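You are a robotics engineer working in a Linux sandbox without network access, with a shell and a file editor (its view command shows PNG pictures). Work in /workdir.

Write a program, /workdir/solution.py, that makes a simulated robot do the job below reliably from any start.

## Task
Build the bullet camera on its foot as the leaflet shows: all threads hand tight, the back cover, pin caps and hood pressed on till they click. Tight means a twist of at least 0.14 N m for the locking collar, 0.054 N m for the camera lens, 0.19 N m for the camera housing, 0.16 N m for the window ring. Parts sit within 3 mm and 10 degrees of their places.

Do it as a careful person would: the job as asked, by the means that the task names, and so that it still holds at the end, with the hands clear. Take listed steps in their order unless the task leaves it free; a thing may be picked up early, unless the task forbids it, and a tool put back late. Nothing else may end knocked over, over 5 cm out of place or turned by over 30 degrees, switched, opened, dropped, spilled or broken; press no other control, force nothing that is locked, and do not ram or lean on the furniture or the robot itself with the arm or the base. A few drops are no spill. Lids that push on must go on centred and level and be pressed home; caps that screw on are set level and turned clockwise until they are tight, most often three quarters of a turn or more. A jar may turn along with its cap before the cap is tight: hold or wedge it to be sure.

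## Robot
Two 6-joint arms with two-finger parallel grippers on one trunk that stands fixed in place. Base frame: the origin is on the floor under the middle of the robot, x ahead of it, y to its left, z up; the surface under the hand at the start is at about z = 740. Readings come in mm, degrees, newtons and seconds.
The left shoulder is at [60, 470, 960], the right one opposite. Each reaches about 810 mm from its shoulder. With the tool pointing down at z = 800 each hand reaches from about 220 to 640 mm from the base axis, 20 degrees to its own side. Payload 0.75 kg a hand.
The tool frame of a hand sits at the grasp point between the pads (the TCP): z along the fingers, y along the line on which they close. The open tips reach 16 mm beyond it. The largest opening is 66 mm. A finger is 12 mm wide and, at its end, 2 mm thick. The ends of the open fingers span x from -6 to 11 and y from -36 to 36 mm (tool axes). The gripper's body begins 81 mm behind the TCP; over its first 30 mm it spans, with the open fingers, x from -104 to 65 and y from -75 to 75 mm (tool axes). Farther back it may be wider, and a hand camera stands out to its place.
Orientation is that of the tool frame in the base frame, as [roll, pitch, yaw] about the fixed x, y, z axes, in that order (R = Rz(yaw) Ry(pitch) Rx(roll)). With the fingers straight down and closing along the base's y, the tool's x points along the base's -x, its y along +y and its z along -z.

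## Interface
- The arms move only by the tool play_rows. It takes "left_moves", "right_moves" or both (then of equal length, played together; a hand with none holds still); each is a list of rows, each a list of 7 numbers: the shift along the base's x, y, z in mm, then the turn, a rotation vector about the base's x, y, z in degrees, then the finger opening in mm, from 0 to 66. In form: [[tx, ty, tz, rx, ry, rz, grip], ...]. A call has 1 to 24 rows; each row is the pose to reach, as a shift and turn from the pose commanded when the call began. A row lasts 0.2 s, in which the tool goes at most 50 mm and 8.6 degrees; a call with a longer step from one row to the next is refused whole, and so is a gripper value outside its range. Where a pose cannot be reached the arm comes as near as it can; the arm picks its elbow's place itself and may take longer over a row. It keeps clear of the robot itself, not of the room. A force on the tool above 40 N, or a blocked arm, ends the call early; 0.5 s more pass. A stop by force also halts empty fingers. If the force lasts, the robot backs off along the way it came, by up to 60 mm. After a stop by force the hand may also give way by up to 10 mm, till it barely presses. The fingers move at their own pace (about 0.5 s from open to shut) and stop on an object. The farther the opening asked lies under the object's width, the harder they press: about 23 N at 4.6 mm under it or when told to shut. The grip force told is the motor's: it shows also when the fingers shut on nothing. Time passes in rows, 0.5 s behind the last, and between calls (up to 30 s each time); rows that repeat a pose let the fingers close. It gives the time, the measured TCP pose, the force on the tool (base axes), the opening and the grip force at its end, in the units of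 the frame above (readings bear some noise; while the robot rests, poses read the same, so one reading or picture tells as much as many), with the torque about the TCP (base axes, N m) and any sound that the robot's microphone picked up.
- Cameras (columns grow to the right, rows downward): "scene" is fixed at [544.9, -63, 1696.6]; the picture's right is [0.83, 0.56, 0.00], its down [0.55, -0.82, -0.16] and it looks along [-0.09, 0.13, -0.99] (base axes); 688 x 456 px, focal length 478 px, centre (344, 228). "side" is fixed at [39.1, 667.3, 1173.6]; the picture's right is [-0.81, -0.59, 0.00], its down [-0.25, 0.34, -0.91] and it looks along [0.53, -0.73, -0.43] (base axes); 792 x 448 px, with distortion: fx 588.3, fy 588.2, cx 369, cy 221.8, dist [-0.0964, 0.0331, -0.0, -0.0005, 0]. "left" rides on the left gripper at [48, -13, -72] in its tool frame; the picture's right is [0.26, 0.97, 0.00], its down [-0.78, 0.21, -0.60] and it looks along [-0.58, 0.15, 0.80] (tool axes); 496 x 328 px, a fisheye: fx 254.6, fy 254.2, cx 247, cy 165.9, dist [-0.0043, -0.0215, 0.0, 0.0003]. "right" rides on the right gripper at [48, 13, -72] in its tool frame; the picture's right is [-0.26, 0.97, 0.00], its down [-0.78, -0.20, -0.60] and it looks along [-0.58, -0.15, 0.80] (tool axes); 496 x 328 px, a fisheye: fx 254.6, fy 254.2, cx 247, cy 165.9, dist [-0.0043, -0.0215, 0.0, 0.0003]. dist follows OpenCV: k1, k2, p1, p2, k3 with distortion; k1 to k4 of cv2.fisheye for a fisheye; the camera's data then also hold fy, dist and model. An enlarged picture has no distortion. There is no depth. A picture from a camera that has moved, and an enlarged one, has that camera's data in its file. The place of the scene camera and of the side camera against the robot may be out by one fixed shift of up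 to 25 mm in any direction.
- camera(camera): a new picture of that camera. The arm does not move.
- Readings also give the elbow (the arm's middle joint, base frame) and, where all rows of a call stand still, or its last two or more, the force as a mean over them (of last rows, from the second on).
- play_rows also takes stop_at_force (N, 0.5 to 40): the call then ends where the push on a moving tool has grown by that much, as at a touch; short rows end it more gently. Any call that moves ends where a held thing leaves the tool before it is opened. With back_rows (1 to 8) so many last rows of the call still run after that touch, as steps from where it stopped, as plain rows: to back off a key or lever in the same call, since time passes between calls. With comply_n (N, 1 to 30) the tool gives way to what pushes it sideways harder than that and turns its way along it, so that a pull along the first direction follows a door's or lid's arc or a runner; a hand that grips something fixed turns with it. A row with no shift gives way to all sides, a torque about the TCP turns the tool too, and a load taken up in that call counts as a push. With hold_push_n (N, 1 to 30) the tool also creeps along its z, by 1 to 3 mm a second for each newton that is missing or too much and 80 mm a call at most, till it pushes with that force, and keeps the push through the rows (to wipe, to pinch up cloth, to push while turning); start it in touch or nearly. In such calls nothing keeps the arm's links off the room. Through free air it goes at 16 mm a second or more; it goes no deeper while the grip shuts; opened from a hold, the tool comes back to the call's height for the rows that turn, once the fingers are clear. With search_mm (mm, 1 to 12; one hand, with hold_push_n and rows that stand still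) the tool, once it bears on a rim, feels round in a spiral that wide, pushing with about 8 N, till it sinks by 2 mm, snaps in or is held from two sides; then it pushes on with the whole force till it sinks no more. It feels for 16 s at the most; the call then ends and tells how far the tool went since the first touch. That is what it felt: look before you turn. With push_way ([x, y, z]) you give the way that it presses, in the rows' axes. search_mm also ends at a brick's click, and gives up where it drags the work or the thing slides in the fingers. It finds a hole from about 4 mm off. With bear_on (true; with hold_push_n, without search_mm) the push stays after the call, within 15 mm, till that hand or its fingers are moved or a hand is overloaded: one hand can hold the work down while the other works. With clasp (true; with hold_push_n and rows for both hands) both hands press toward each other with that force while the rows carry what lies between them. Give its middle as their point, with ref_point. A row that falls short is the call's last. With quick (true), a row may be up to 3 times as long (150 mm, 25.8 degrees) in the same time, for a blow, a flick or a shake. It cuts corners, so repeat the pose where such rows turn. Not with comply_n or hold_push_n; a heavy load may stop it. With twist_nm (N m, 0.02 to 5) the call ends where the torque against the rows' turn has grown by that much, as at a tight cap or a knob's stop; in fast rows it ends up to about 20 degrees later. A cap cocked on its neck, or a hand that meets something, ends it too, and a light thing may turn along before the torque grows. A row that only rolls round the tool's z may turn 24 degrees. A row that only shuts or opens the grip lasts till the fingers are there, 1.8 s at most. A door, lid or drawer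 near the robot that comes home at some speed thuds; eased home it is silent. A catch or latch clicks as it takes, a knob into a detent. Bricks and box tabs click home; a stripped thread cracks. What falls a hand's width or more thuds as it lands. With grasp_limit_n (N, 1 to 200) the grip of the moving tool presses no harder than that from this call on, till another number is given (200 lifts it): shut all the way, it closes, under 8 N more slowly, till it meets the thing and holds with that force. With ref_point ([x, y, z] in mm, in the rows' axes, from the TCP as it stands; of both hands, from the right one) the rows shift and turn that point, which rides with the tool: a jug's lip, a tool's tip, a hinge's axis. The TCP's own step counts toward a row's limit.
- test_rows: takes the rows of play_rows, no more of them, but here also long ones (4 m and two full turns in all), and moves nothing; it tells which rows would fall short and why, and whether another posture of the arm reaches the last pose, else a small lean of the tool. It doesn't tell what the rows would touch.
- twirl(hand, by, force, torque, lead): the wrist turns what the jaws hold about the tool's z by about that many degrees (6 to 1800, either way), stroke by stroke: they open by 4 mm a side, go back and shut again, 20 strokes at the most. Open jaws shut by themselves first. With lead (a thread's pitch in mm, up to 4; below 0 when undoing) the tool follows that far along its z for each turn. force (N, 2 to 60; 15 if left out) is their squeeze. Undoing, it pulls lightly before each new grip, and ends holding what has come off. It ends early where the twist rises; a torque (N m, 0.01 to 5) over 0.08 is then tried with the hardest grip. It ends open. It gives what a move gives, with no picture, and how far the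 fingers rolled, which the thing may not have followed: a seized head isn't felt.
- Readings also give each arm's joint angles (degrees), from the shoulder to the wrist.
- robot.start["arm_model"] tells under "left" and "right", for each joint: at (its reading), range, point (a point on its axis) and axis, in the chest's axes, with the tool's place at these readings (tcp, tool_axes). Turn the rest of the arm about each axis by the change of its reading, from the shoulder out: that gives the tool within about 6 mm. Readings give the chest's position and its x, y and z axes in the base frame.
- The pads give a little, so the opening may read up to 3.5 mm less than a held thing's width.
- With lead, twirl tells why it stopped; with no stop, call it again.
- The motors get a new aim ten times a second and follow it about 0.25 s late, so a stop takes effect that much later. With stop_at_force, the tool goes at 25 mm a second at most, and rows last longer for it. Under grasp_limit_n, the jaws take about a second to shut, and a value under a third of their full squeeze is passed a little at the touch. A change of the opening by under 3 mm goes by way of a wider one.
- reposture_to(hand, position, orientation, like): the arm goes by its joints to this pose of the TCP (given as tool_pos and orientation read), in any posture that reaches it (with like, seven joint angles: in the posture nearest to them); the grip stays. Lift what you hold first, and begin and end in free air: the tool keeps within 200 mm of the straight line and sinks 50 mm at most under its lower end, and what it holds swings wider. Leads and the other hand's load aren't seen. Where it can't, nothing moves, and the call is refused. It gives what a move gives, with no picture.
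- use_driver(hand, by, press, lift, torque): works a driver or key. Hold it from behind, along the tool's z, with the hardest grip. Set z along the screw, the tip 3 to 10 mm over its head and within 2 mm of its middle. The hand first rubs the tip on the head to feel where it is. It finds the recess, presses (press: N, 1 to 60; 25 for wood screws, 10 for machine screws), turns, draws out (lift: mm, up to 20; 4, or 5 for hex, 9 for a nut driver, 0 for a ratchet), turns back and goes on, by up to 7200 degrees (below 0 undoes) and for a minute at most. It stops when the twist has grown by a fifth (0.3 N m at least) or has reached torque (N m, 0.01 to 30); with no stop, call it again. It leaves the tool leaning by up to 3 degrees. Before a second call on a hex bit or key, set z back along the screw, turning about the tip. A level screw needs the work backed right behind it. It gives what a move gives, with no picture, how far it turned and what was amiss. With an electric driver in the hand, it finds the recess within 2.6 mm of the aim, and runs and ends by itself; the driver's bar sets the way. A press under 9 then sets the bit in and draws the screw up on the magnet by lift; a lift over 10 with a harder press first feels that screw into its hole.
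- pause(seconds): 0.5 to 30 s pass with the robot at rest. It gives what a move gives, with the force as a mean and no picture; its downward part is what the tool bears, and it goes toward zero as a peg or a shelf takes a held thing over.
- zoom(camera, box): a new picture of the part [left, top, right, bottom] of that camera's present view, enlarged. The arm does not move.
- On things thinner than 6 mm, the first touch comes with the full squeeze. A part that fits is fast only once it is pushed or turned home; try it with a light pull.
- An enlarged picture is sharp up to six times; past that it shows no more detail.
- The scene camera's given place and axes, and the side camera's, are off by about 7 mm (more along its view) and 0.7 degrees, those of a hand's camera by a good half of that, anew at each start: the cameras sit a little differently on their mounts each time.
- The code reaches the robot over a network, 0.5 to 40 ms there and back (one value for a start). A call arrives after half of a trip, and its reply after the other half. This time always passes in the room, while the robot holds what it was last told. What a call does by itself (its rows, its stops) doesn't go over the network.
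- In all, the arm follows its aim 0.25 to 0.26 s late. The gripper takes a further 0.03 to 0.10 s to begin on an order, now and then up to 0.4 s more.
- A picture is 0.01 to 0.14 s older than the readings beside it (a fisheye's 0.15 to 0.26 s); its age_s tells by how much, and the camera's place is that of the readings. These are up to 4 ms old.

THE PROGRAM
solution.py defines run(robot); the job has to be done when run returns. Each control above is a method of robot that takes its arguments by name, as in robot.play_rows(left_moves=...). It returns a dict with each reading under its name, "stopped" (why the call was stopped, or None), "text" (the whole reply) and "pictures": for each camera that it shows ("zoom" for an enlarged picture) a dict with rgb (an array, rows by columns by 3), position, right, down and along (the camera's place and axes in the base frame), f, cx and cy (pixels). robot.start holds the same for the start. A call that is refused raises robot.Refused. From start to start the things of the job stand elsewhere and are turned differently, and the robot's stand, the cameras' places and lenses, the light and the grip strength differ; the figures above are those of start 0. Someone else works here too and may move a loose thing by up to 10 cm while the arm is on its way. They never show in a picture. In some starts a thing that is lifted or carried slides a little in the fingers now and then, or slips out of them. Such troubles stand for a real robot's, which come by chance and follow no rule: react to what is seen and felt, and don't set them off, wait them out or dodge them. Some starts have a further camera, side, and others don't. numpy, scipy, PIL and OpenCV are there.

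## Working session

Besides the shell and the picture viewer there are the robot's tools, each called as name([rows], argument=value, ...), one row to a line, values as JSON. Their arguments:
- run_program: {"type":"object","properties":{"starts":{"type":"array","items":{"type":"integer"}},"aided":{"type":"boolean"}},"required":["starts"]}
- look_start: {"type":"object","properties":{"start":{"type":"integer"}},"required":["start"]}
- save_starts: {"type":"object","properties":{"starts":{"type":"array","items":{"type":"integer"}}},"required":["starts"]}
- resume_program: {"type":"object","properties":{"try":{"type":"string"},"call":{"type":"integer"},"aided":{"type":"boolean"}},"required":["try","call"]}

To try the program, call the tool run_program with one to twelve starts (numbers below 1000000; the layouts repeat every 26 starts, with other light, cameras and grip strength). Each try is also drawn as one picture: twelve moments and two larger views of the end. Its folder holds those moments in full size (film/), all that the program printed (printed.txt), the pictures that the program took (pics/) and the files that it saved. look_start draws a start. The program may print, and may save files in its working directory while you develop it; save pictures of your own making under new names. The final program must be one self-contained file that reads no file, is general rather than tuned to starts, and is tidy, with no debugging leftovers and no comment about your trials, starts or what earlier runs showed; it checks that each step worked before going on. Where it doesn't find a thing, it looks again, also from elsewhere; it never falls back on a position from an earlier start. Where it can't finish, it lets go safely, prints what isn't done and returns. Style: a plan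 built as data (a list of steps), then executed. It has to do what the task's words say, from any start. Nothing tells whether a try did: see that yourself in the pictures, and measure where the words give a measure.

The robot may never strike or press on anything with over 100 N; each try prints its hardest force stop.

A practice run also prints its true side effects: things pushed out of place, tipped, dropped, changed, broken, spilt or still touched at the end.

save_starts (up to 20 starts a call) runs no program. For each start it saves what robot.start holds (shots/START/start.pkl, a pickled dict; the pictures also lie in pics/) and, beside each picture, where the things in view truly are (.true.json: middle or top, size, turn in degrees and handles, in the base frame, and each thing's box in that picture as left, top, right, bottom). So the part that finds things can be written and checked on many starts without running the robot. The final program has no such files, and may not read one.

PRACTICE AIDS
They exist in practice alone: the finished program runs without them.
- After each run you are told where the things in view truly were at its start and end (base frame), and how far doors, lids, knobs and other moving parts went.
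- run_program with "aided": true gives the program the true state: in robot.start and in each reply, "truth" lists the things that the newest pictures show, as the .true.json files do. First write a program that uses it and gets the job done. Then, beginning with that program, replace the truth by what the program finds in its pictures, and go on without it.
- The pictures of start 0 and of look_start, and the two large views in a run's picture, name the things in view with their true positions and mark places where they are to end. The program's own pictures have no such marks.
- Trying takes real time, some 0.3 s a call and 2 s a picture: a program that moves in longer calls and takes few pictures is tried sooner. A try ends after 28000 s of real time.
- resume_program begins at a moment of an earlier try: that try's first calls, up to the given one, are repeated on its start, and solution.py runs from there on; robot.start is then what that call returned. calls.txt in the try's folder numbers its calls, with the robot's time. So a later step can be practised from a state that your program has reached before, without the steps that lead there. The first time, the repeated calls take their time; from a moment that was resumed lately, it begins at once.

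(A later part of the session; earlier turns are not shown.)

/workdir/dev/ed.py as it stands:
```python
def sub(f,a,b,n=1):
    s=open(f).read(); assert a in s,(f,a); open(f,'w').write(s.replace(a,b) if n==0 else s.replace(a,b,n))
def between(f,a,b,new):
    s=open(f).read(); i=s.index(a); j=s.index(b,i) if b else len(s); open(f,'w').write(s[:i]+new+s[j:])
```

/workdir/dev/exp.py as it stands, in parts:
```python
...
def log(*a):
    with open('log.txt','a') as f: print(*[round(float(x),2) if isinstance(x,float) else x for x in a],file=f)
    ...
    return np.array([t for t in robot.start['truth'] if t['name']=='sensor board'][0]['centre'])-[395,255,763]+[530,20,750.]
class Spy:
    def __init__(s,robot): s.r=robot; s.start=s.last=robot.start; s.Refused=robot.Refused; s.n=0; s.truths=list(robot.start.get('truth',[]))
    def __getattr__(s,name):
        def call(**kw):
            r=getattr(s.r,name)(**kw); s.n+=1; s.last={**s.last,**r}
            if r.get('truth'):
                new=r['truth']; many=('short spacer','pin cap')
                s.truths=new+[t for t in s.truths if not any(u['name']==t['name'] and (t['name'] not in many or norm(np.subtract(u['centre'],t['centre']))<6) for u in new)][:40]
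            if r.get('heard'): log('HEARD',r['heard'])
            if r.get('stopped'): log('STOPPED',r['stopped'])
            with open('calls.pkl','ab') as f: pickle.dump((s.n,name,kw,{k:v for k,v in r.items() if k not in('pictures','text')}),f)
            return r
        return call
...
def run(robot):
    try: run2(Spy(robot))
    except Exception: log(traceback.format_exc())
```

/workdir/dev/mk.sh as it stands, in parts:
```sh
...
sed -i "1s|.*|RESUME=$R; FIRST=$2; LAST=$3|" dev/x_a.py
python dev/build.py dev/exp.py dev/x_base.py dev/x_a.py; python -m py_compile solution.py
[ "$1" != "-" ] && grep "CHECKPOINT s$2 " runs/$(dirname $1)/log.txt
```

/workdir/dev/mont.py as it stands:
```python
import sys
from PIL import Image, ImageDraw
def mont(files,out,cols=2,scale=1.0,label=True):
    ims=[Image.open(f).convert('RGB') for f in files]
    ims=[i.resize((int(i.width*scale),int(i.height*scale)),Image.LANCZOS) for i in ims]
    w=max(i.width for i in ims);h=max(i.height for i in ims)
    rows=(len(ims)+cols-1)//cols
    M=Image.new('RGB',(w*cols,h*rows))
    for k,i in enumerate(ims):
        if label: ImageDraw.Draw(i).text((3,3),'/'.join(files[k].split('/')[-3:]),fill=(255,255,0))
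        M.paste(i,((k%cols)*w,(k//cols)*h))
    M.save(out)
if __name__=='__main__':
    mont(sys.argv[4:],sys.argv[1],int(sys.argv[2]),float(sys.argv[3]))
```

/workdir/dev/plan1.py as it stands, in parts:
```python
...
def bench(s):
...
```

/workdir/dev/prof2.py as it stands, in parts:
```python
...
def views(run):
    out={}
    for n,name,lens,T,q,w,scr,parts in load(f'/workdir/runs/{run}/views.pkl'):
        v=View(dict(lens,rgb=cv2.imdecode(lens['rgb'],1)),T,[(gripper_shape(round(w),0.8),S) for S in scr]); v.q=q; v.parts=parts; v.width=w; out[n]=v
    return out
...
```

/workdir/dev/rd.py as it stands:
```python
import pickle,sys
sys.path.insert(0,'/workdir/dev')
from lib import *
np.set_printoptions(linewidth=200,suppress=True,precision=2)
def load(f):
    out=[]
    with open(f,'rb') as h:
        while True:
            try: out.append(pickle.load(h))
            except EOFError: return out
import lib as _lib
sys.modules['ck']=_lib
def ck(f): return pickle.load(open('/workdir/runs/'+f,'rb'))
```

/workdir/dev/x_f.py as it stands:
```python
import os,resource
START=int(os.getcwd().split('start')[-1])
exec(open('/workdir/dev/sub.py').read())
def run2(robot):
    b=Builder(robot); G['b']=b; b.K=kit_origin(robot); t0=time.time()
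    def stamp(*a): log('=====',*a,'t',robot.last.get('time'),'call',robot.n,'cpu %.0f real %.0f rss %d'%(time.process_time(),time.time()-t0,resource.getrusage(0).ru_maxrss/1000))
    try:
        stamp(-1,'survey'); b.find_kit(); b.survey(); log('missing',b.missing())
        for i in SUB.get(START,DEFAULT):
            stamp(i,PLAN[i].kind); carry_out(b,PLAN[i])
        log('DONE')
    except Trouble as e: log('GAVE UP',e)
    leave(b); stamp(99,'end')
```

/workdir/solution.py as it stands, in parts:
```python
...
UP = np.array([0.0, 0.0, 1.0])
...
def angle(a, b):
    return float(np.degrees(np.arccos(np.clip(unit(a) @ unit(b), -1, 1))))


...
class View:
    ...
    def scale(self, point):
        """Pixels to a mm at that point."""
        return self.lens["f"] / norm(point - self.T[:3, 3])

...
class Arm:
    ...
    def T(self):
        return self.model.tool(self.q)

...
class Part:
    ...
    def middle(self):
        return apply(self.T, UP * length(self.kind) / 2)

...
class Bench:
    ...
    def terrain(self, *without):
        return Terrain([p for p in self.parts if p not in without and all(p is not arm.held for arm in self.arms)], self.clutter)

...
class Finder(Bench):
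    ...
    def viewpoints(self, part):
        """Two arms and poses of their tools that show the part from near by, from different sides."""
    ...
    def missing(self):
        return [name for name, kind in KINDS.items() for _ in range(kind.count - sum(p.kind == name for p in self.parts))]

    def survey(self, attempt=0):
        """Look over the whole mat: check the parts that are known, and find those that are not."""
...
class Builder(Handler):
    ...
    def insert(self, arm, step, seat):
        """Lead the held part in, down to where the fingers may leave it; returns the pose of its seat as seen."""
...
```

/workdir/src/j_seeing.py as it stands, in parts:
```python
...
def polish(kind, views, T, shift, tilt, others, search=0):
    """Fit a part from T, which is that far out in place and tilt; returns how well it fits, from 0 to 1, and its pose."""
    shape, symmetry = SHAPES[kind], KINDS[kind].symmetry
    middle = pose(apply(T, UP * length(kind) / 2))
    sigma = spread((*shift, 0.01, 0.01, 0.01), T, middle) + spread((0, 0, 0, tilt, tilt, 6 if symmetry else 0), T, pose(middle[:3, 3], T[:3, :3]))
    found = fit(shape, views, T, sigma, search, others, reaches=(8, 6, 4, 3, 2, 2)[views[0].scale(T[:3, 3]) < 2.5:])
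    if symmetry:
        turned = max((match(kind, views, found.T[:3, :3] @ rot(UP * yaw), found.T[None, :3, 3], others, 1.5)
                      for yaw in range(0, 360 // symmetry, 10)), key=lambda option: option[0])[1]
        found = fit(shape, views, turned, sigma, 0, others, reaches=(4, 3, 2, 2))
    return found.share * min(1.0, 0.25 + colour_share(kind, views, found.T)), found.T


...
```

```bash
cd /workdir; python - <<'E'
import sys; sys.path.insert(0,'dev')
from ed import *
sub('src/j_seeing.py','(8, 6, 4, 3, 2, 2)[views[0].scale(T[:3, 3]) < 2.5:])','(8, 6, 4, 3, 2, 2)[int(views[0].scale(T[:3, 3]) < 2.5):])')
f='dev/exp.py'
sub(f,"{k:v for k,v in r.items() if k not in('pictures','text')}),f)","lean(r)),f)")
sub(f,"class Spy:","""def lean(r): return {**{k:v for k,v in r.items() if k not in('pictures','text')},'pictures':{c:{k:v for k,v in p.items() if k!='rgb'} for c,p in (r.get('pictures') or {}).items()}}
class Spy:""")
sub(f,"s.truths=list(robot.start.get('truth',[]))","s.truths=list(robot.start.get('truth',[])); pickle.dump(lean(robot.start),open('start.pkl','wb'))")
E
cat > dev/replay.py <<'E'
"""replay.py RUNDIR [cur] : run that try's solution (or the present one) on its recorded replies, in /tmp/rp_startN"""
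import sys,os,pickle,glob,cv2,shutil
class End(BaseException): pass
class Replay:
    class Refused(Exception): pass
    def __init__(s,d,hook=None):
        s.d=d; s.calls=[]; s.i=0; s.hook=hook
        with open(d+'/calls.pkl','rb') as h:
            while True:
                try: s.calls.append(pickle.load(h))
                except EOFError: break
        s.start=s.fill(0,pickle.load(open(d+'/start.pkl','rb')))
    def fill(s,n,r):
        r=dict(r); r['pictures']={c:dict(p) for c,p in r['pictures'].items()}
        for c,p in r['pictures'].items():
            f=glob.glob(f'{s.d}/pics/{n:03d}_{c}*.png') or glob.glob(f'{s.d}/pics/{n:03d}_*.png'); p['rgb']=cv2.imread(f[0])[...,::-1].copy()
        return r
    def __getattr__(s,name):
        def call(**kw):
            if s.i>=len(s.calls): raise End('end of record')
            n,nm,k,r=s.calls[s.i]; s.i+=1
            if nm!=name: raise End(f'call {n}: {name} instead of {nm}')
            if s.hook: s.hook(n)
            return s.fill(n,r)
        return call
def module(d,cur=False):
    import types
    w='/tmp/rp_start'+d.split('start')[-1]; shutil.rmtree(w,True); os.makedirs(w); os.chdir(w)
    f='/workdir/solution.py' if cur else d+'/solution.py'; m=types.ModuleType('sol'); sys.modules['sol']=m
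    exec(compile(open(f).read(),f,'exec'),m.__dict__); return m
if __name__=='__main__':
    d='/workdir/runs/'+sys.argv[1]; m=module(d,len(sys.argv)>2)
    try: m.run(Replay(d))
    except End as e: print(e)
E
python dev/build.py dev/exp.py dev/x_f.py
cat > /tmp/d.py <<'E'
import sys; sys.path.insert(0,"/workdir/dev")
from plan1 import *
# survey logic on stored views with stub motion
vs,tr=survey(30); f=[v for v in vs if v.name in('left','right')]
for v in f: v.slop=.4,.4
b,K=bench(4); b.parts=b.parts[:5]
b.look_round=lambda arm,stray: [v for v in f if v.name==arm.hand]
def insp(part):
    t=time.time(); vp=b.viewpoints(part); print(part.kind,part.middle.round(),round(part.quality,2),[(a.hand,e[:3,3].round(),round(angle(e[:3,2],-UP))) for a,e in vp],round(time.time()-t,1)); return True
b.inspect=insp; b.survey(); print(b.missing(),len(b.clutter)); cv2.imwrite('/tmp/a.png',np.uint8(np.clip((b.terrain().heights[::-1,::-1]+10)*3,0,255)))
E
python /tmp/d.py
```

```text
cover [-239.  117.   21.] 0.55 [('left', array([-175.,  115.,   67.]), 15), ('left', array([-286.,   73.,   67.]), 15)] 0.4
housing [-225. -102.   23.] 0.63 [('left', array([-243.,  -38.,   71.]), 15), ('right', array([-274., -146.,   72.]), 15)] 0.3
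spacer [-236.  297.   -4.] 0.75 [('left', array([-165.,  333.,   53.]), 15), ('left', array([-240.,  217.,   53.]), 15)] 0.4
lens [ 151. -258.   -2.] 0.51 [('right', array([  70., -262.,   59.]), 15), ('right', array([  35., -289.,   91.]), 15)] 0.4
cap [  98. -294.    6.] 0.54 [('right', array([  29., -258.,   65.]), 15), ('right', array([  55., -373.,  124.]), 0)] 0.4
cap [-216.  189.   -3.] 0.44 [('left', array([-183.,  210.,   41.]), 0), ('left', array([-239.,  131.,   74.]), 0)] 0.4
spacer [-204. -191.    5.] 0.55 [('right', array([-156., -184.,   39.]), 15), ('right', array([-251., -197.,   39.]), 15)] 0.3
[] 30446
```

View /tmp/a.png

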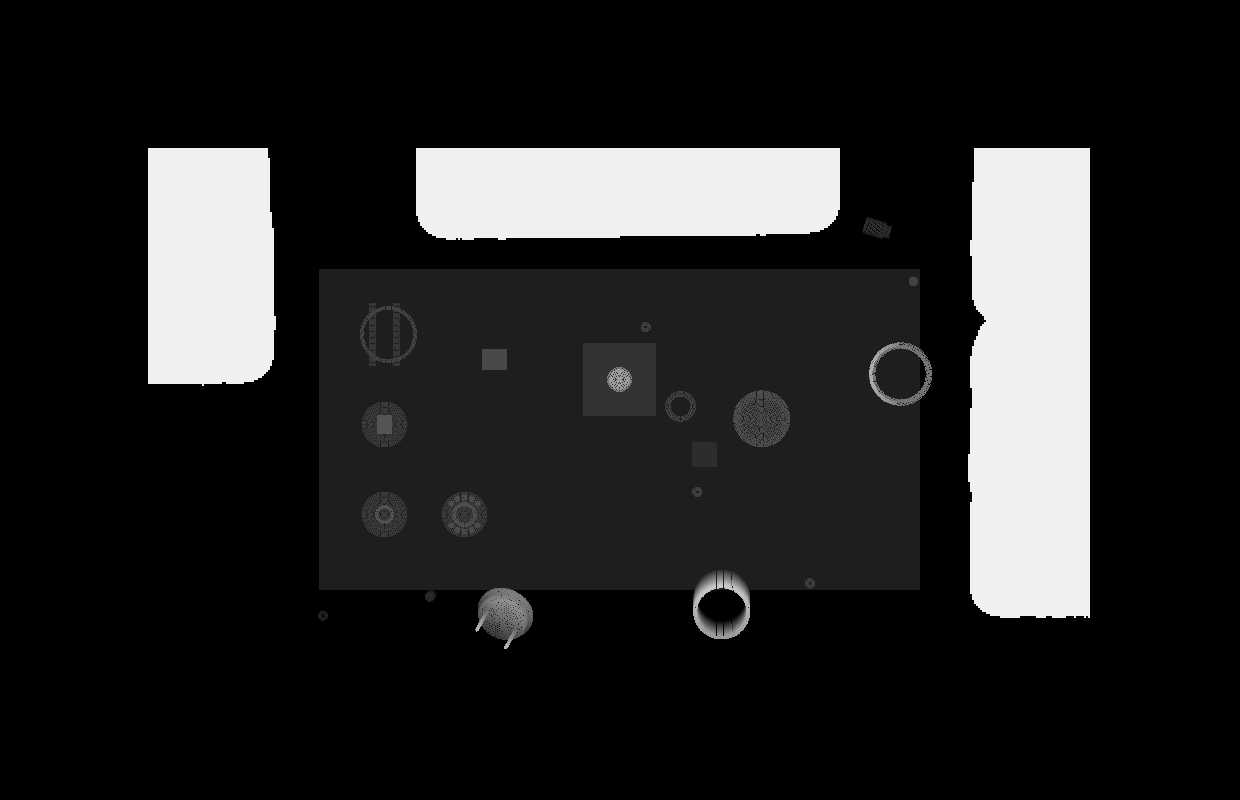

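run_program(starts=[0,4,8], aided=true)

```text
start 0: the program ran to its end; ended at 784 s after 539 calls; force stops 0; side effects: none; picture: runs/035_start0/film.png
truly, at the start (base frame, mm): sealing ring middle [575.0, 251.0, 760.0], turned -90.0 degrees; power board middle [485.0, 255.0, 763.0], turned -90.0 degrees; sensor board middle [395.0, 255.0, 763.0], turned -90.0 degrees; infrared board middle [395.0, 175.0, 762.0], turned -90.0 degrees; short spacer middle [321.0, 106.0, 755.0], turned 12.0 degrees; short spacer middle [349.0, 309.0, 755.0], turned -35.0 degrees; short spacer middle [572.0, 88.0, 755.0], turned -71.0 degrees; short spacer middle [587.0, 1.0, 755.0], turned -150.0 degrees; locking collar middle [457.0, 325.0, 754.0], turned -105.0 degrees; back cover middle [448.0, 90.0, 788.0], turned -46.0 degrees; camera lens middle [592.0, -82.0, 763.0], turned 124.0 degrees; pin cap middle [395.0, -297.0, 746.0], turned 66.0 degrees; pin cap middle [583.0, -24.0, 756.0], turned -91.0 degrees; camera housing middle [293.0, 36.0, 772.0], turned 152.0 degrees; window ring middle [497.0, -69.0, 758.0], turned -19.0 degrees; sun hood middle [569.0, -169.0, 773.0], turned 66.0 degrees
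truly, at the end (base frame, mm): sealing ring middle [575.0, 251.0, 760.0], turned -90.0 degrees; power board middle [485.0, 255.0, 763.0], turned -90.0 degrees; sensor board middle [395.0, 255.0, 763.0], turned -90.0 degrees; infrared board middle [395.0, 175.0, 762.0], turned -90.0 degrees; short spacer middle [321.0, 106.0, 755.0], turned 12.0 degrees; short spacer middle [349.0, 309.0, 755.0], turned -35.0 degrees; short spacer middle [572.0, 88.0, 755.0], turned -71.0 degrees; short spacer middle [364.0, -6.0, 755.0], turned -82.0 degrees; locking collar middle [527.0, 21.0, 795.0], turned -131.0 degrees; back cover middle [448.0, 90.0, 788.0], turned -46.0 degrees; camera lens middle [592.0, -82.0, 763.0], turned 124.0 degrees; pin cap middle [395.0, -297.0, 746.0], turned 66.0 degrees; pin cap middle [427.0, -6.0, 756.0], turned -119.0 degrees; camera housing middle [293.0, 36.0, 772.0], turned 152.0 degrees; window ring middle [497.0, -69.0, 758.0], turned -19.0 degrees; sun hood middle [569.0, -169.0, 773.0], turned 66.0 degrees
collar: the camera's body is not where it was
collar: the camera's body is not where it was
collar: the camera's body is not where it was
collar: the camera's body is not where it was
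collar: the camera's body is not where it was
collar: the camera's body is not where it was

start 4: the program ran to its end; ended at 529 s after 347 calls; force stops 0; side effects: none; picture: runs/035_start4/film.png
truly, at the start (base frame, mm): sealing ring middle [575.0, 301.0, 760.0], turned -90.0 degrees; power board middle [485.0, 305.0, 763.0], turned -90.0 degrees; sensor board middle [395.0, 305.0, 763.0], turned -90.0 degrees; infrared board middle [395.0, 225.0, 762.0], turned -90.0 degrees; short spacer middle [294.0, 366.0, 745.0], turned -104.0 degrees; short spacer middle [418.0, -8.0, 755.0], turned 90.0 degrees; short spacer middle [326.0, -121.0, 755.0], turned 46.0 degrees; short spacer middle [582.0, 44.0, 755.0], turned 52.0 degrees; locking collar middle [503.0, 9.0, 756.0], turned 158.0 degrees; back cover middle [291.0, 187.0, 769.0], turned 56.0 degrees; camera lens middle [679.0, -187.0, 748.0], turned -17.0 degrees; pin cap middle [312.0, 260.0, 744.0], turned -81.0 degrees; pin cap middle [626.0, -222.0, 756.0], turned -178.0 degrees; camera housing middle [305.0, -32.0, 774.0], turned -165.0 degrees; window ring middle [491.0, -72.0, 758.0], turned -3.0 degrees; sun hood middle [535.0, -210.0, 773.0], turned -4.0 degrees
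truly, at the end (base frame, mm): sealing ring middle [575.0, 301.0, 760.0], turned -90.0 degrees; power board middle [485.0, 305.0, 763.0], turned -90.0 degrees; sensor board middle [395.0, 305.0, 763.0], turned -90.0 degrees; infrared board middle [395.0, 225.0, 762.0], turned -90.0 degrees; short spacer middle [294.0, 366.0, 745.0], turned -104.0 degrees; short spacer middle [418.0, -8.0, 755.0], turned 90.0 degrees; short spacer middle [326.0, -121.0, 755.0], turned 46.0 degrees; short spacer middle [369.0, 22.0, 755.0], turned -38.0 degrees; locking collar middle [530.0, 70.0, 786.0], turned -177.0 degrees; back cover middle [291.0, 187.0, 769.0], turned 56.0 degrees; camera lens middle [679.0, -187.0, 748.0], turned -17.0 degrees; pin cap middle [312.0, 260.0, 744.0], turned -81.0 degrees; pin cap middle [626.0, -222.0, 756.0], turned -178.0 degrees; camera housing middle [305.0, -32.0, 774.0], turned -165.0 degrees; window ring middle [491.0, -72.0, 758.0], turned -3.0 degrees; sun hood middle [535.0, -210.0, 773.0], turned -4.0 degrees

start 8: the program ran to its end; ended at 1007 s after 638 calls; force stops 0; side effects: none; picture: runs/035_start8/film.png
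truly, at the start (base frame, mm): sealing ring middle [575.0, 201.0, 760.0], turned -90.0 degrees; power board middle [485.0, 205.0, 763.0], turned -90.0 degrees; sensor board middle [395.0, 205.0, 763.0], turned -90.0 degrees; infrared board middle [395.0, 125.0, 762.0], turned -90.0 degrees; short spacer middle [515.0, -77.0, 755.0], turned 83.0 degrees; short spacer middle [576.0, -20.0, 755.0], turned -173.0 degrees; short spacer middle [458.0, 135.0, 755.0], turned -133.0 degrees; short spacer middle [288.0, 28.0, 745.0], turned -9.0 degrees; locking collar middle [468.0, -33.0, 756.0], turned 30.0 degrees; back cover middle [303.0, 80.0, 778.0], turned -105.0 degrees; camera lens middle [304.0, -170.0, 753.0], turned 168.0 degrees; pin cap middle [545.0, 70.0, 756.0], turned 64.0 degrees; pin cap middle [481.0, -298.0, 756.0], turned -52.0 degrees; camera housing middle [330.0, -101.0, 777.0], turned -116.0 degrees; window ring middle [312.0, -259.0, 756.0], turned 76.0 degrees; sun hood middle [601.0, -285.0, 773.0], turned -16.0 degrees
truly, at the end (base frame, mm): sealing ring middle [575.0, 201.0, 760.0], turned -90.0 degrees; power board middle [485.0, 205.0, 763.0], turned -90.0 degrees; sensor board middle [395.0, 205.0, 763.0], turned -90.0 degrees; infrared board middle [395.0, 125.0, 762.0], turned -90.0 degrees; short spacer middle [515.0, -77.0, 755.0], turned 83.0 degrees; short spacer middle [576.0, -20.0, 755.0], turned -173.0 degrees; short spacer middle [458.0, 135.0, 755.0], turned -133.0 degrees; short spacer middle [288.0, 28.0, 745.0], turned -9.0 degrees; locking collar middle [530.0, -36.0, 793.0], turned 58.0 degrees; back cover middle [303.0, 80.0, 778.0], turned -105.0 degrees; camera lens middle [304.0, -170.0, 753.0], turned 168.0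 degrees; pin cap middle [545.0, 70.0, 756.0], turned 64.0 degrees; pin cap middle [481.0, -298.0, 756.0], turned -52.0 degrees; camera housing middle [330.0, -101.0, 777.0], turned -116.0 degrees; window ring middle [312.0, -259.0, 755.0], turned 76.0 degrees; sun hood middle [601.0, -285.0, 773.0], turned -16.0 degrees
collar: the right arm was stopped
collar: the camera's body is not where it was
collar: the camera's body is not where it was
collar: the camera's body is not where it was
collar: the camera's body is not where it was
collar: the camera's body is not where it was
```

```bash
cd /workdir; cat > dev/lg.sh <<'E'
#!/bin/bash
# lg.sh DIR FROM TO [filter-out regex] : compact log between steps
awk -v a="$2" -v b="$3" '/^=====/{on=($2>=a&&$2<b)} on' /workdir/runs/$1/log.txt | grep -Ev "${4:-^(sight|lower|settled|stroke |stack|checked)}" | grep -v '^ *[~^]*$' | sed 's/  */ /g; s/\[ /[/g; s/ \]/]/g; s/\[-\?0\. -\?0\. -\?0\. -\?0\. -\?0\. -\?0\.\] //' | cut -c1-170
E
dev/lg.sh 035_start0 -1 100; dev/lg.sh 035_start4 -1 100
```

```text
===== -1 survey t 0.0 call 0 cpu 1 real 0 rss 98
found cover q0.82 [-82. 70. 38.] t0 y43 TRUE -82 70 0.0 y44 t0
found hood q0.94 [40. -189. 24.] t0 y156 TRUE 39 -189 -0.5 y156 t0
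found window q0.85 [-33. -89. 8.] t0 y-0 TRUE -33 -89 0.0 y71 t0
found housing q0.70 [-238. 17. 22.] t14 y-0 TRUE -237 16 -5.0 y-118 t12
found collar q0.74 [-73. 305. 4.] t43 y-1 TRUE -73 305 -2.0 y-15 t39
found lens q0.91 [63. -102. 13.] t0 y-0 TRUE 62 -102 0.0 y-146 t0
found cap q0.86 [54. -44. 6.] t0 y0 TRUE 53 -44 0.0 y-1 t0
found spacer q0.85 [42. 68. 6.] t0 y0 TRUE 42 68 -0.5 y19 t0
found spacer q0.83 [57. -19. 6.] t0 y-0 TRUE 57 -19 -0.5 y-60 t0
found spacer q0.82 [-209. 86. 5.] t0 y-0 TRUE -209 86 -0.5 y102 t0
found spacer q0.82 [-181. 289. 6.] t0 y0 TRUE -181 289 -0.5 y55 t0
found cap q0.53 [-135. -318. -4.] t0 y-0 TRUE -135 -317 -10.0 y156 t0
inspected v1 housing 0.84/0 at [-231.3 15.7 -4.8] tilt 11.8 TRUE -237 16 -5.0 y-118 t12
inspected v3 collar 0.83/0 at [-73.5 302. -0.6] tilt 40.2 TRUE -73 305 -2.0 y-15 t39
inspected v5 cap 0.96/0 at [-135.4 -318.8 -10.] tilt 0.0 TRUE -135 -317 -10.0 y156 t0
missing []
===== 0 collar t 154.3 call 99 cpu 45 real 163 rss 361
plan cap [54. -44. 6.] tilt 0 cost 11.5 right lean 35 grasp 35 w 9.0 22.0 to [-106. -24. 0.] t0 t 154.3
seen v7 cap 0.99/0 [0.1 0.4 -0.6 0.1 -0.5 -0.] at [53.9 -43.7 -0.5] tilt 0.5 TRUE 53 -44 0.0 y-1 t0
closed 7.9 [-0.52 -0.11 -1.36]
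held v8 cap 0.97/58 [-0.1 -0.1 1.1 0.1 0.5 0.] at [-110. -24.3 16.2] tilt 0.7 TRUE -110 -24 16.0 y-29 t1
plan spacer [57. -19. 6.] tilt 0 cost 13.5 right lean 40 grasp 40 w 9.0 22.0 to [-162. -24. 0.] t0 t 191.4
seen v9 spacer 1.00/0 [0.5 0.6 -0.3 0.4 -0.6 0.] at [58. -18.5 -0.2] tilt 0.7 TRUE 57 -19 -0.5 y-60 t0
closed 7.7 [-0.33 -0.11 -1.05]
held v10 spacer 0.96/48 [-0.3 0.6 1.1 1.7 1. -0.] at [-157.4 -21.6 18.7] tilt 2.1 TRUE -157 -21 18.5 y8 t0
plan collar [-74. 306. 4.] tilt 40 cost 1.6 left lean 10 grasp 30 w 29.8 43.0 LAST t 235.3
seen v11 collar 0.71/0 [1. -0.5 -0.2 0.7 0.5 -0.4] at [-72.5 301.5 -0.8] tilt 39.5 TRUE -73 305 -2.0 y-15 t39
closed 28.4 [-1.28 0.89 0.36]
held v12 collar 0.82/216 [-0.1 0. -0. -0.7 0.8 -0.] at [-3.6 1.1 48.4] tilt 0.9 TRUE -4 0 48.0 y-162 t1
held v14 collar 0.90/210 [-0.2 0.2 0.3 -0.1 0.2 0.] at [0. 1.4 36.] tilt 1.2 TRUE 0 1 36.0 y-163 t1
inserted -0.16 [-0.11 0.29 6.02 -0.56 1.15 -0.3]
placed v16 collar 0.81/273 [-0.1 0.1 -1.2 0.5 0.2 -0.] at [0.2 1.1 34.8] tilt 0.6 TRUE 0 0 35.0 y-163 t0
strokes left 25 0.0 -80.0
placed v18 collar 0.81/225 [0.1 -0.1 -0. -0.6 0.1 0.] at [-0.3 0.2 34.7] tilt 0.4 TRUE 0 0 35.0 y-163 t0
thread 4.61 0
TROUBLE the camera's body is not where it was
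TROUBLE the camera's body is not where it was
found seal q0.40 [46. 231. 9.] t6 y0 TRUE 45 231 8.0 y0 t0
inspected v24 seal 0.47/0 at [44. 230.8 6.6] tilt 8.6 TRUE 45 231 8.0 y0 t0
TROUBLE the camera's body is not where it was
TROUBLE the camera's body is not where it was
TROUBLE the camera's body is not where it was
found seal q0.42 [46. 232. 9.] t9 y0 TRUE 45 231 8.0 y0 t0
inspected v32 seal 0.43/0 at [44.3 231. 6.5] tilt 8.9 TRUE 45 231 8.0 y0 t0
TROUBLE the camera's body is not where it was
GAVE UP the collar could not be put on
===== 99 end t 783.6 call 539 cpu 134 real 716 rss 361
===== -1 survey t 0.0 call 0 cpu 1 real 0 rss 98
found hood q0.95 [6. -281. 24.] t0 y84 TRUE 5 -280 -0.5 y86 t0
found window q0.87 [-39. -142. 8.] t0 y0 TRUE -39 -142 0.0 y87 t0
found collar q0.94 [-27. -61. 6.] t0 y0 TRUE -27 -61 0.0 y-112 t0
found cover q0.65 [-239. 117. 20.] t44 y148 TRUE -239 117 -19.0 y146 t45
found housing q0.84 [-225. -102. 24.] t16 y0 TRUE -225 -102 -3.0 y-75 t16
found cap q0.86 [98. -294. 6.] t0 y0 TRUE 96 -292 0.0 y-88 t0
found spacer q0.86 [-112. -78. 6.] t0 y-0 TRUE -112 -78 -0.5 y180 t0
found spacer q0.75 [52. -26. 6.] t0 y0 TRUE 52 -26 -0.5 y142 t0
found spacer q0.71 [-205. -191. 6.] t0 y0 TRUE -204 -191 -0.5 y136 t0
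found lens q0.61 [152. -258. -3.] t96 y-2 TRUE 149 -257 -15.0 y73 t90
found cap q0.46 [-217. 190. -4.] t0 y-0 TRUE -218 190 -12.0 y9 t90
found spacer q0.56 [-236. 298. -3.] t26 y0 TRUE -236 296 -10.5 y-14 t0
inspected v1 cover 0.57/0 at [-217.6 101.1 -7.3] tilt 43.8 TRUE -239 117 -19.0 y146 t45
inspected v3 housing 0.72/0 at [-216.2 -104. -1.7] tilt 17.2 TRUE -225 -102 -3.0 y-75 t16
inspected v5 spacer 0.76/0 at [-205.4 -191.3 0.] tilt 0.0 TRUE -204 -191 -0.5 y136 t0
inspected v7 lens 0.69/0 at [145.3 -269.6 -0.3] tilt 88.5 TRUE 149 -257 -15.0 y73 t90
inspected v9 cap 0.50/0 at [-224.3 188.9 -5.7] tilt 91.0 TRUE -218 190 -12.0 y9 t90
inspected v11 spacer 0.41/0 at [-237.2 296.8 -9.9] tilt 0.0 TRUE -236 296 -10.5 y-14 t0
found spacer q0.49 [-200. -58. 3.] t78 y9 TRUE -112 -78 -0.5 y180 t0
inspected v13 spacer 0.03/0 at [-198.7 -54.2 5.] tilt 89.4 TRUE -112 -78 -0.5 y180 t0
found spacer q0.48 [-200. 59. 3.] t88 y-1 TRUE -112 -78 -0.5 y180 t0
inspected v15 spacer 0.00/0 at [-204.9 59. 4.6] tilt 90.0 TRUE -112 -78 -0.5 y180 t0
found spacer q0.41 [145. 195. -2.] t85 y-3 TRUE 52 -26 -0.5 y142 t0
inspected v17 spacer 0.27/0 at [145.1 194.9 -5.2] tilt 87.7 TRUE 52 -26 -0.5 y142 t0
missing ['spacer']
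===== 0 collar t 254.9 call 156 cpu 82 real 268 rss 369
plan spacer [52. -26. 6.] tilt 0 cost 10.3 left lean 30 grasp 30 w 9.0 22.0 to [-162. -49. 0.] t0 t 254.9
seen v19 spacer 0.77/0 [-0.8 0.2 0.3 -0. -0.2 -0.] at [51.6 -26.1 0.3] tilt 0.2 TRUE 52 -26 -0.5 y142 t0
closed 8.1 [0.52 -1.37 1.31]
held v20 spacer 1.00/55 [-0.6 -1.7 0. -2.1 0.8 -0.] at [-164.3 -48.4 9.8] tilt 2.3 TRUE -164 -47 10.5 y52 t0
plan collar [-27. -61. 6.] tilt 0 cost 4.2 left lean 20 grasp 20 w 29.8 43.0 LAST t 292.0
seen v21 collar 0.78/0 [-0.2 0.3 0.5 -0.2 0.1 0.] at [-27.1 -60.6 0.4] tilt 0.2 TRUE -27 -61 0.0 y-112 t0
closed 28.9 [-0.93 0.27 -1.22]
held v22 collar 0.70/217 [-0. 0.1 -0. 1.6 1.5 0.] at [0.7 -0.8 53.6] tilt 1.8 TRUE 1 -1 53.0 y-86 t0
held v24 collar 0.68/220 [0.2 -0.1 -0.1 -0.3 -1. 0.] at [0. 1.4 53.2] tilt 1.1 TRUE 0 1 53.0 y-86 t2
held v26 collar 0.79/204 [-0.1 0.1 0.1 0.2 1. -0.] at [-0.5 0.5 35.9] tilt 0.3 TRUE 0 0 35.0 y-86 t1
inserted -0.4 [-0.18 0.26 4.93 0.69 0.35 0.49]
placed v28 collar 0.73/265 [0.1 0. -1.1 0.2 -0.6 -0.] at [0.1 0. 34.9] tilt 0.6 TRUE 0 0 35.0 y-86 t0
strokes left 20 20.0 -100.0
placed v30 collar 0.81/252 [-0.2 -0.2 0.6 -0.9 0.6 0.] at [-0.1 -1.3 35.2] tilt 0.7 TRUE 0 0 35.0 y-86 t0
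thread 4.75 0
placed v32 collar 0.79/284 [0. -0. -0.8 -0.6 0.1 0.] at [-0.3 -0.8 34.] tilt 0.6 TRUE 0 0 34.0 y35 t0
thread 3.68 0
placed v34 collar 0.79/270 [0. -0. -0.5 -0.5 0.1 0.] at [-0.9 -0.5 33.2] tilt 0.5 TRUE 0 0 33.0 y155 t0
thread 2.71 0
placed v36 collar 0.82/274 [-0.1 -0. -0.4 -0.3 0.5 0.] at [-0.6 -0.5 32.3] tilt 0.6 TRUE 0 0 32.0 y-84 t0
thread 1.78 0
placed v38 collar 0.88/272 [-0. -0. -0.6 -0.7 0.2 0.] at [-0.1 -1.2 31.2] tilt 0.8 TRUE 0 0 31.0 y35 t0
thread 0.71 0
placed v40 collar 0.84/279 [-0.1 -0.1 -0.1 -0.8 0.5 0.] at [-0.5 -1.1 30.6] tilt 0.9 TRUE 0 0 30.0 y-87 t0
thread 0.3 0
placed v42 collar 0.85/275 [-0.1 -0. 0.6 -0.5 0.7 0.] at [-0.5 -1. 30.9] tilt 0.9 TRUE 0 0 30.0 y-87 t0
thread 0.28 0.85
DONE
===== 99 end t 529.1 call 347 cpu 101 real 556 rss 369
```

```bash
cd /workdir; dev/lg.sh 035_start0 0 100 '^(sight|lower|settled|checked)' | sed -n '/^strokes/,$p' | head -12; dev/lg.sh 035_start8 0 100 '^(sight|settled|checked)' | head -50; cd runs; python ../dev/mont.py /tmp/a.png 4 0.8 035_start0/v01[89]*.jpg 035_start0/v02[01]*.jpg 035_start4/v01[12]*.jpg 035_start4/v009*.jpg 035_start4/v010*.jpg
```

```text
strokes left 25 0.0 -80.0
stack v18 0.94/245 [-0.7 -0.8 0.1 0. -0.1 0.1] at [-0.4 0.2 0.1] tilt 0.1 [-0.6 -1.3 1.3]
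placed v18 collar 0.81/225 [0.1 -0.1 -0. -0.6 0.1 0.] at [-0.3 0.2 34.7] tilt 0.4 TRUE 0 0 35.0 y-163 t0
thread 4.61 0
stroke True 28.4 [-0.14 0.33 -0.43] [0.05 0.04 0.18]
stroke True 29.0 [0.42 -0.7 1.13] [0.03 -0.03 0.17]
stroke True 28.8 [0.88 0.65 5.52] [0.08 -0.15 0.14]
stack v20 0.31/268 [2.8 0. 2. 0.2 0.2 -0.3] at [2.4 0.2 2.] tilt 0.3 [-2.2 1.2 1.9]
TROUBLE the camera's body is not where it was
stack v22 0.23/281 [6.4 -6. 3.8 -0.1 -0.1 0.8] at [6.1 -5.8 3.8] tilt 0.1 [-5.5 7.1 0.5]
TROUBLE the camera's body is not where it was
found seal q0.40 [46. 231. 9.] t6 y0 TRUE 45 231 8.0 y0 t0
===== 0 collar t 239.3 call 147 cpu 61 real 234 rss 358
plan collar [-62. -3. 6.] tilt 0 cost 1.8 right lean 25 grasp 25 w 29.8 43.0 LAST t 239.3
seen v17 collar 0.79/0 [-1.1 -0. 0.1 -0. -0. 0.] at [-63. -3.1 0.1] tilt 0.0 TRUE -62 -3 0.0 y120 t0
closed 28.2 [0.43 0.48 -0.13]
stack v18 0.86/306 [-0.4 -0.3 0.3 0. 0. -0.] at [-0.4 -0.3 0.3] tilt 0.0 [-0. 0.7 0.5]
held v18 collar 0.73/211 [0.2 -0. 0.9 -0.7 0.2 0.] at [2.5 -1.6 53.4] tilt 0.9 TRUE 3 -1 53.0 y140 t1
lower 0 [-0.23 -0.11 4.22] [6.2 5.1 0.7]
lower 0 [0.39 0.42 3.82] [2.6 4.1 2.5]
lower 0 [0.18 0.56 3.34] [2.1 4.3 1.9]
lower 0 [-0.35 0.03 1.94] [3.3 4.7 2.6]
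lower 0 [0.09 0.49 2.94] [-12.8 -11.7 2.5]
lower 1 [-1.02 -0.14 2.36] [5.2 6.8 -2.3]
lower 2 [0.02 0.68 1.36] [-12.1 -10.7 3.]
lower 0 [-0.12 0.47 1.26] [10.7 9.9 -2.7]
lower 1 [-0.69 -0.15 0.77] [10.8 11.9 -3.1]
lower 2 [0.63 1.05 1.07] [-6.7 -5.5 2.8]
lower 3 [-0.07 0.46 0.55] [-4.3 -6.1 0.]
stack v20 0.86/232 [0.1 0.2 0.5 -0.1 -0.1 -0.1] at [-0.3 -0.1 0.5] tilt 0.1 [1. 0.5 -0.]
held v20 collar 0.83/197 [-0.2 -0.1 0.3 -0.3 -0.1 0.] at [-0.6 -0.6 37.2] tilt 1.5 TRUE 0 0 36.0 y140 t1
inserted 0.55 [-0.29 -0.57 6.7 -1.39 0.57 -0.35]
stack v22 0.89/245 [0.2 0.2 0.9 -0.1 -0.1 0.] at [-0. 0.1 0.9] tilt 0.1 [0.2 0.9 0.1]
placed v22 collar 0.73/266 [-0.1 -0.1 -0.5 -0.6 -0.1 0.] at [-0.1 -0. 35.5] tilt 0.6 TRUE 0 0 35.0 y140 t0
strokes right 30 100.0 -10.0
stack v24 0.89/273 [1.3 -0.7 0.4 0.1 -0. 0.] at [1.3 -0.6 0.4] tilt 0.1 [-1.9 2.3 0.8]
placed v24 collar 0.76/293 [0. 0.1 0.4 0.8 0.2 -0.] at [1.3 -0.7 35.] tilt 0.3 TRUE 0 0 35.0 y140 t0
thread 4.61 0
stroke True 28.5 [-0.99 1.81 0.44] [0.1 -0.01 0.14]
stroke True 28.5 [-1.59 0.59 0.62] [0.08 0.1 0.13]
stroke True 29.0 [0.01 1.31 0.41] [-0.08 0.08 0.11]
stack v26 0.90/273 [-0.3 -0.2 0.7 0. -0. -0.] at [1. -0.8 0.7] tilt 0.0 [-1.4 1.9 0.5]
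placed v26 collar 0.77/281 [0.1 -0.1 -0.7 0.3 0.2 -0.] at [1. -0.9 33.9] tilt 0.3 TRUE 0 0 33.0 y171 t0
thread 3.24 0
stroke True 28.5 [0.43 1.29 0.71] [-0.06 0.01 0.13]
stroke True 28.8 [-2.22 0.87 -0.64] [0.02 0.08 0.1]
stroke True 29.0 [-1.51 1.29 0.22] [0.05 0.09 0.14]
stack v28 0.92/288 [0. 0.1 0.6 0. -0. -0.6] at [1. -0.7 0.6] tilt 0.1 [-1.5 1.7 0.5]
placed v28 collar 0.75/282 [0.1 0.1 -0.9 -0.1 -0.7 0.] at [1. -0.6 32.4] tilt 0.7 TRUE 0 0 32.0 y-159 t0
thread 1.77 0
stroke True 28.5 [-0.4 0.65 0.58] [-0.03 -0.02 0.1]
stroke True 29.0 [-2.13 0.85 -1.29] [0.04 0.06 0.09]
stroke True 29.0 [-0.78 0.79 0.46] [0.06 0.13 0.09]
stack v30 0.92/299 [0.1 -0.3 0.5 0.1 -0. -0.4] at [1.1 -1. 0.5] tilt 0.1 [-2. 2.1 0.9]
placed v30 collar 0.85/281 [-0.1 0.1 -0.7 -0.5 0.5 -0.] at [1. -0.9 31.1] tilt 0.6 TRUE 0 0 31.0 y-127 t0
thread 0.62 0
stroke True 29.2 [0.34 1.2 -1.37] [-0.06 0.05 0.39]
stroke True 29.2 [2.14 0.78 0.39] [0.06 0.01 0.36]
STOPPED stopped in row 12 (right hand): the held thing left the tool; the commanded pose is now the measured one
TROUBLE the right arm was stopped
stack v32 0.41/318 [3.3 -0.2 3. 0.2 -0. 0.4] at [4.4 -1.3 3.] tilt 0.2 [-6.3 -4.2 5.1]
placed v32 collar 0.67/299 [-0.3 0.3 2.6 -0.3 -0.8 0.] at [4.1 -1. 33.2] tilt 0.8 TRUE -1 -6 37.0 y148 t0
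```

View /tmp/a.png

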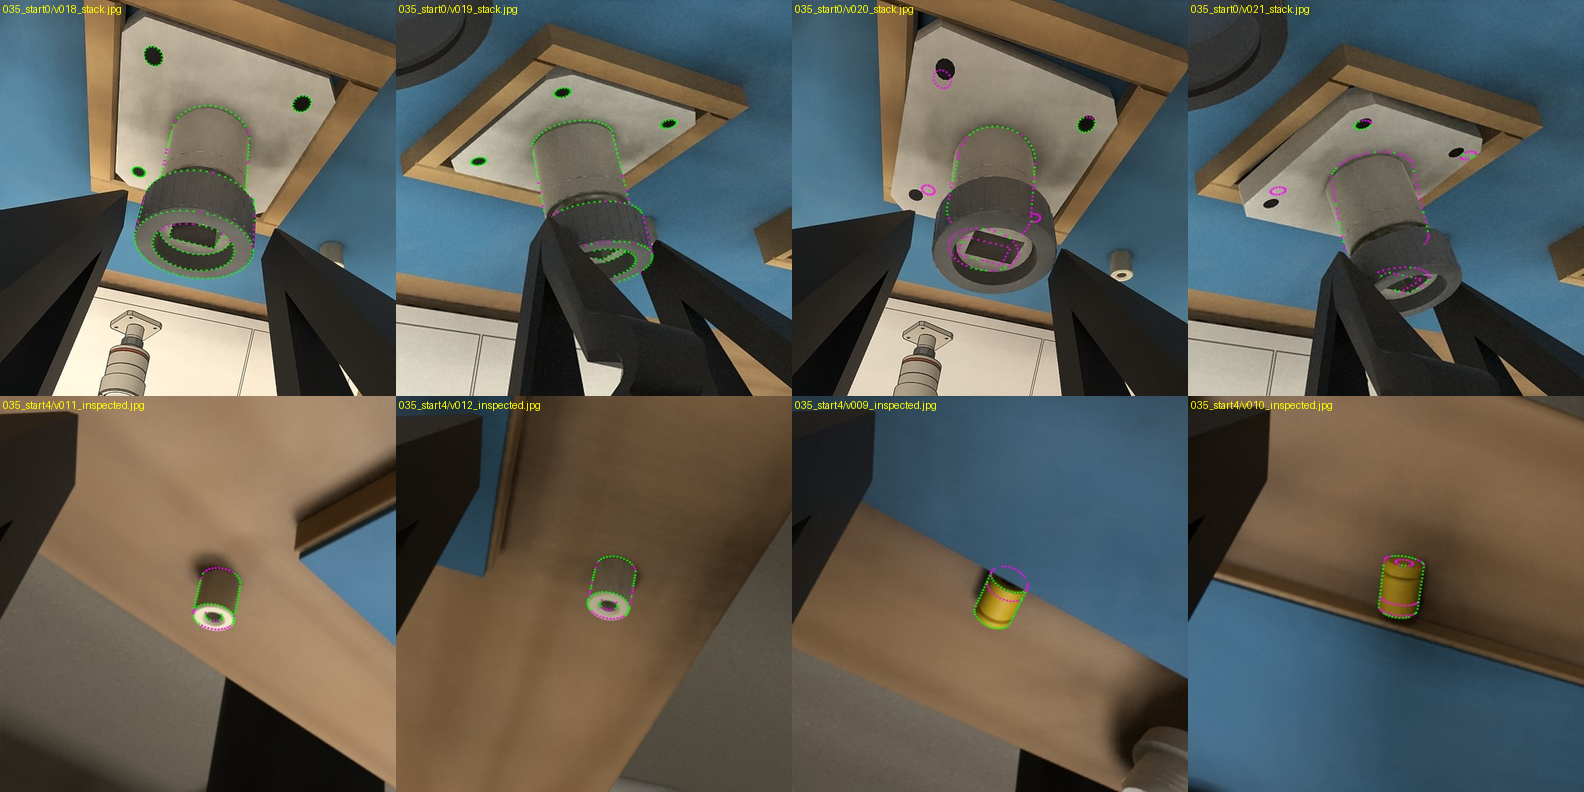

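```bash
cd /workdir; cat > dev/calls.py <<'E'
import sys; sys.path.insert(0,"/workdir/dev")
from rd import *
def show(d,hand,a,b,ref=None):
    C=load(f'/workdir/runs/{d}/calls.pkl'); prev=None
    for n,name,kw,r in C:
        if a<=n<=b and name=='play_rows' and hand+'_moves' in kw:
            rows=np.array(kw[hand+'_moves']); p=np.array(r[hand+'_tool_pos']); ref=p if ref is None else ref; j=np.array(r[hand+'_joint angles'])[[0,1,3,4,5,6]]
            print(n,'t%.0f'%r['time'],len(rows),rows[-1].round(1),'pos',(p-ref).round(1),'w',r[hand+'_grip_width'],'F',np.array(r[hand+'_force']).round(),'q',j,(r['stopped'] or '')[:40])
if __name__=='__main__': show(sys.argv[1],sys.argv[2],int(sys.argv[3]),int(sys.argv[4]))
E
python - <<'E'
import sys; sys.path.insert(0,"/workdir/dev")
from calls import *
for d,h in(('035_start0','left'),('035_start8','right')):
    C=load(f'/workdir/runs/{d}/calls.pkl'); N=[n for n,name,kw,r in C if kw.get('grasp_limit_n')==19]; print(N)
    if h=='left': show(d,h,N[1]-1,N[2]+4)
    else: show(d,h,N[-2]-1,N[-1]+3)
E
```

```text
[213, 221, 226]
220 t315 2 [-1.2 -1.8 -1.6  0.   0.   0.  39. ] pos [0. 0. 0.] w 39.4 F [-14.  16.   2.] q [ 48.6  65.3  32.8 -18.3  67.8  56.8] 
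221 t316 1 [0. 0. 0. 0. 0. 0. 0.] pos [ 0.5  0.2 -0.3] w 29.0 F [  9. -12.   4.] q [ 48.6  65.7  32.1 -18.5  68.3  56.9] 
222 t319 12 [  6.4   4.9   2.4  -2.   -2.9 -80.5   0. ] pos [ 1.4 -0.3  3.9] w 29.0 F [-15.  10.   3.] q [ 37.7  61.3  41.   21.2  60.9 -46.7] 
223 t320 1 [ 0.  0.  0.  0.  0.  0. 39.] pos [ 1.2 -0.1  3.4] w 38.9 F [-14.  11.   3.] q [ 37.7  61.4  40.9  21.3  61.  -46.8] 
224 t324 13 [-6.9 -4.2 -2.1  1.7  2.9 80.6 39. ] pos [-2.  -0.4  0.2] w 38.9 F [-14.  16.   2.] q [ 48.6  64.   35.3 -18.1  66.2  57.3] 
225 t325 2 [ 5.8  6.2  4.1  0.   0.   0.  39. ] pos [ 0.1  2.2 -1.2] w 38.9 F [  9. -11.  -1.] q [ 48.3  64.3  34.9 -18.1  66.4  57. ] 
226 t326 1 [0. 0. 0. 0. 0. 0. 0.] pos [-0.2  1.7 -3.3] w 28.8 F [ 4. -6.  0.] q [ 48.3  64.3  35.5 -18.2  65.7  56.9] 
227 t329 12 [  1.9  -0.5   1.7  -1.7  -3.3 -80.7   0. ] pos [1.8 1.1 8. ] w 28.8 F [-15.  11.   2.] q [ 37.6  60.6  41.7  21.4  60.7 -47.4] 
228 t330 1 [ 0.  0.  0.  0.  0.  0. 39.] pos [1.6 1.2 7.2] w 38.7 F [-11.   7.   2.] q [ 37.6  60.7  41.6  21.4  60.9 -47.4] 
229 t333 13 [-5.9 -3.7 -2.7  1.7  2.9 80.6 39. ] pos [-0.8  1.5  3. ] w 38.7 F [-12.  16.   2.] q [ 48.6  63.7  35.5 -18.8  66.3  57.2] 
230 t334 1 [ 0.  0.  0.  0.  0.  0. 39.] pos [-0.6  1.5  3.1] w 38.7 F [-12.  14.   2.] q [ 48.6  63.7  35.5 -18.9  66.3  57.3] 
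[202, 209, 215, 222, 227, 232, 242, 247, 252, 263, 268, 273]
267 t411 2 [ 2.3  0.3  4.5  0.   0.   0.  39. ] pos [0. 0. 0.] w 39.0 F [-19. -13.   2.] q [ 35.8  66.   34.6  26.4  67.9 -72.8] 
268 t412 1 [0. 0. 0. 0. 0. 0. 0.] pos [0.3 0.  0.2] w 28.8 F [-18. -13.   2.] q [ 35.7  66.4  33.7  26.5  68.6 -72.8] 
269 t416 16 [  -4.3    9.6    5.8    7.7   -0.5 -108.4    0. ] pos [-0.7  8.1  7.1] w 29.2 F [-10. -14.   2.] q [ 51.9  62.4  42.1 -32.   61.   71.7] 
270 t418 1 [ 0.  0.  0.  0.  0.  0. 39.] pos [-1.2  7.2  5.6] w 39.0 F [-11. -14.   3.] q [ 52.   62.9  41.5 -32.2  61.8  72.5] 
271 t421 16 [  5.6  -8.1  -3.6  -7.7  -0.3 108.6  39. ] pos [1.9 1.7 2.3] w 39.0 F [-19. -13.   2.] q [ 35.7  66.2  33.9  26.8  67.9 -72.8] 
272 t422 2 [-1.  -1.8 11.2  0.   0.   0.  39. ] pos [ 0.3 -0.8  0. ] w 39.0 F [19. 14. -5.] q [ 35.5  66.3  34.   26.8  68.5 -72.8] 
273 t423 1 [ -4.8  -0.  -17.2  -1.    1.1   0.1   0. ] pos [-0.1 -1.4 -0.1] w 28.8 F [-16. -11.   4.] q [ 35.5  66.3  34.1  26.9  68.7 -72.9] 
274 t426 16 [  -1.     9.2    8.4    7.2   -1.2 -108.9    0. ] pos [ 0.6  9.1 16.7] w 0.5 F [8. 8. 0.] q [ 45.8  50.6  63.7 -12.3  34.2  19.9] stopped in row 12 (right hand): the held
275 t427 1 [ 0.  0.  0.  0.  0.  0. 38.] pos [-0.1  9.8 16.4] w 38.0 F [ 3.  2. -1.] q [ 45.8  50.6  63.9 -12.1  34.1  19.8] 
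276 t432 20 [-202.5 -423.9  184.9  -10.1   34.   -32.9   38. ] pos [-203.2 -407.   217.5] w 38.0 F [1. 2. 4.] q [  6.6 -16.1 116.    0.4  80.8   6.4] 
```

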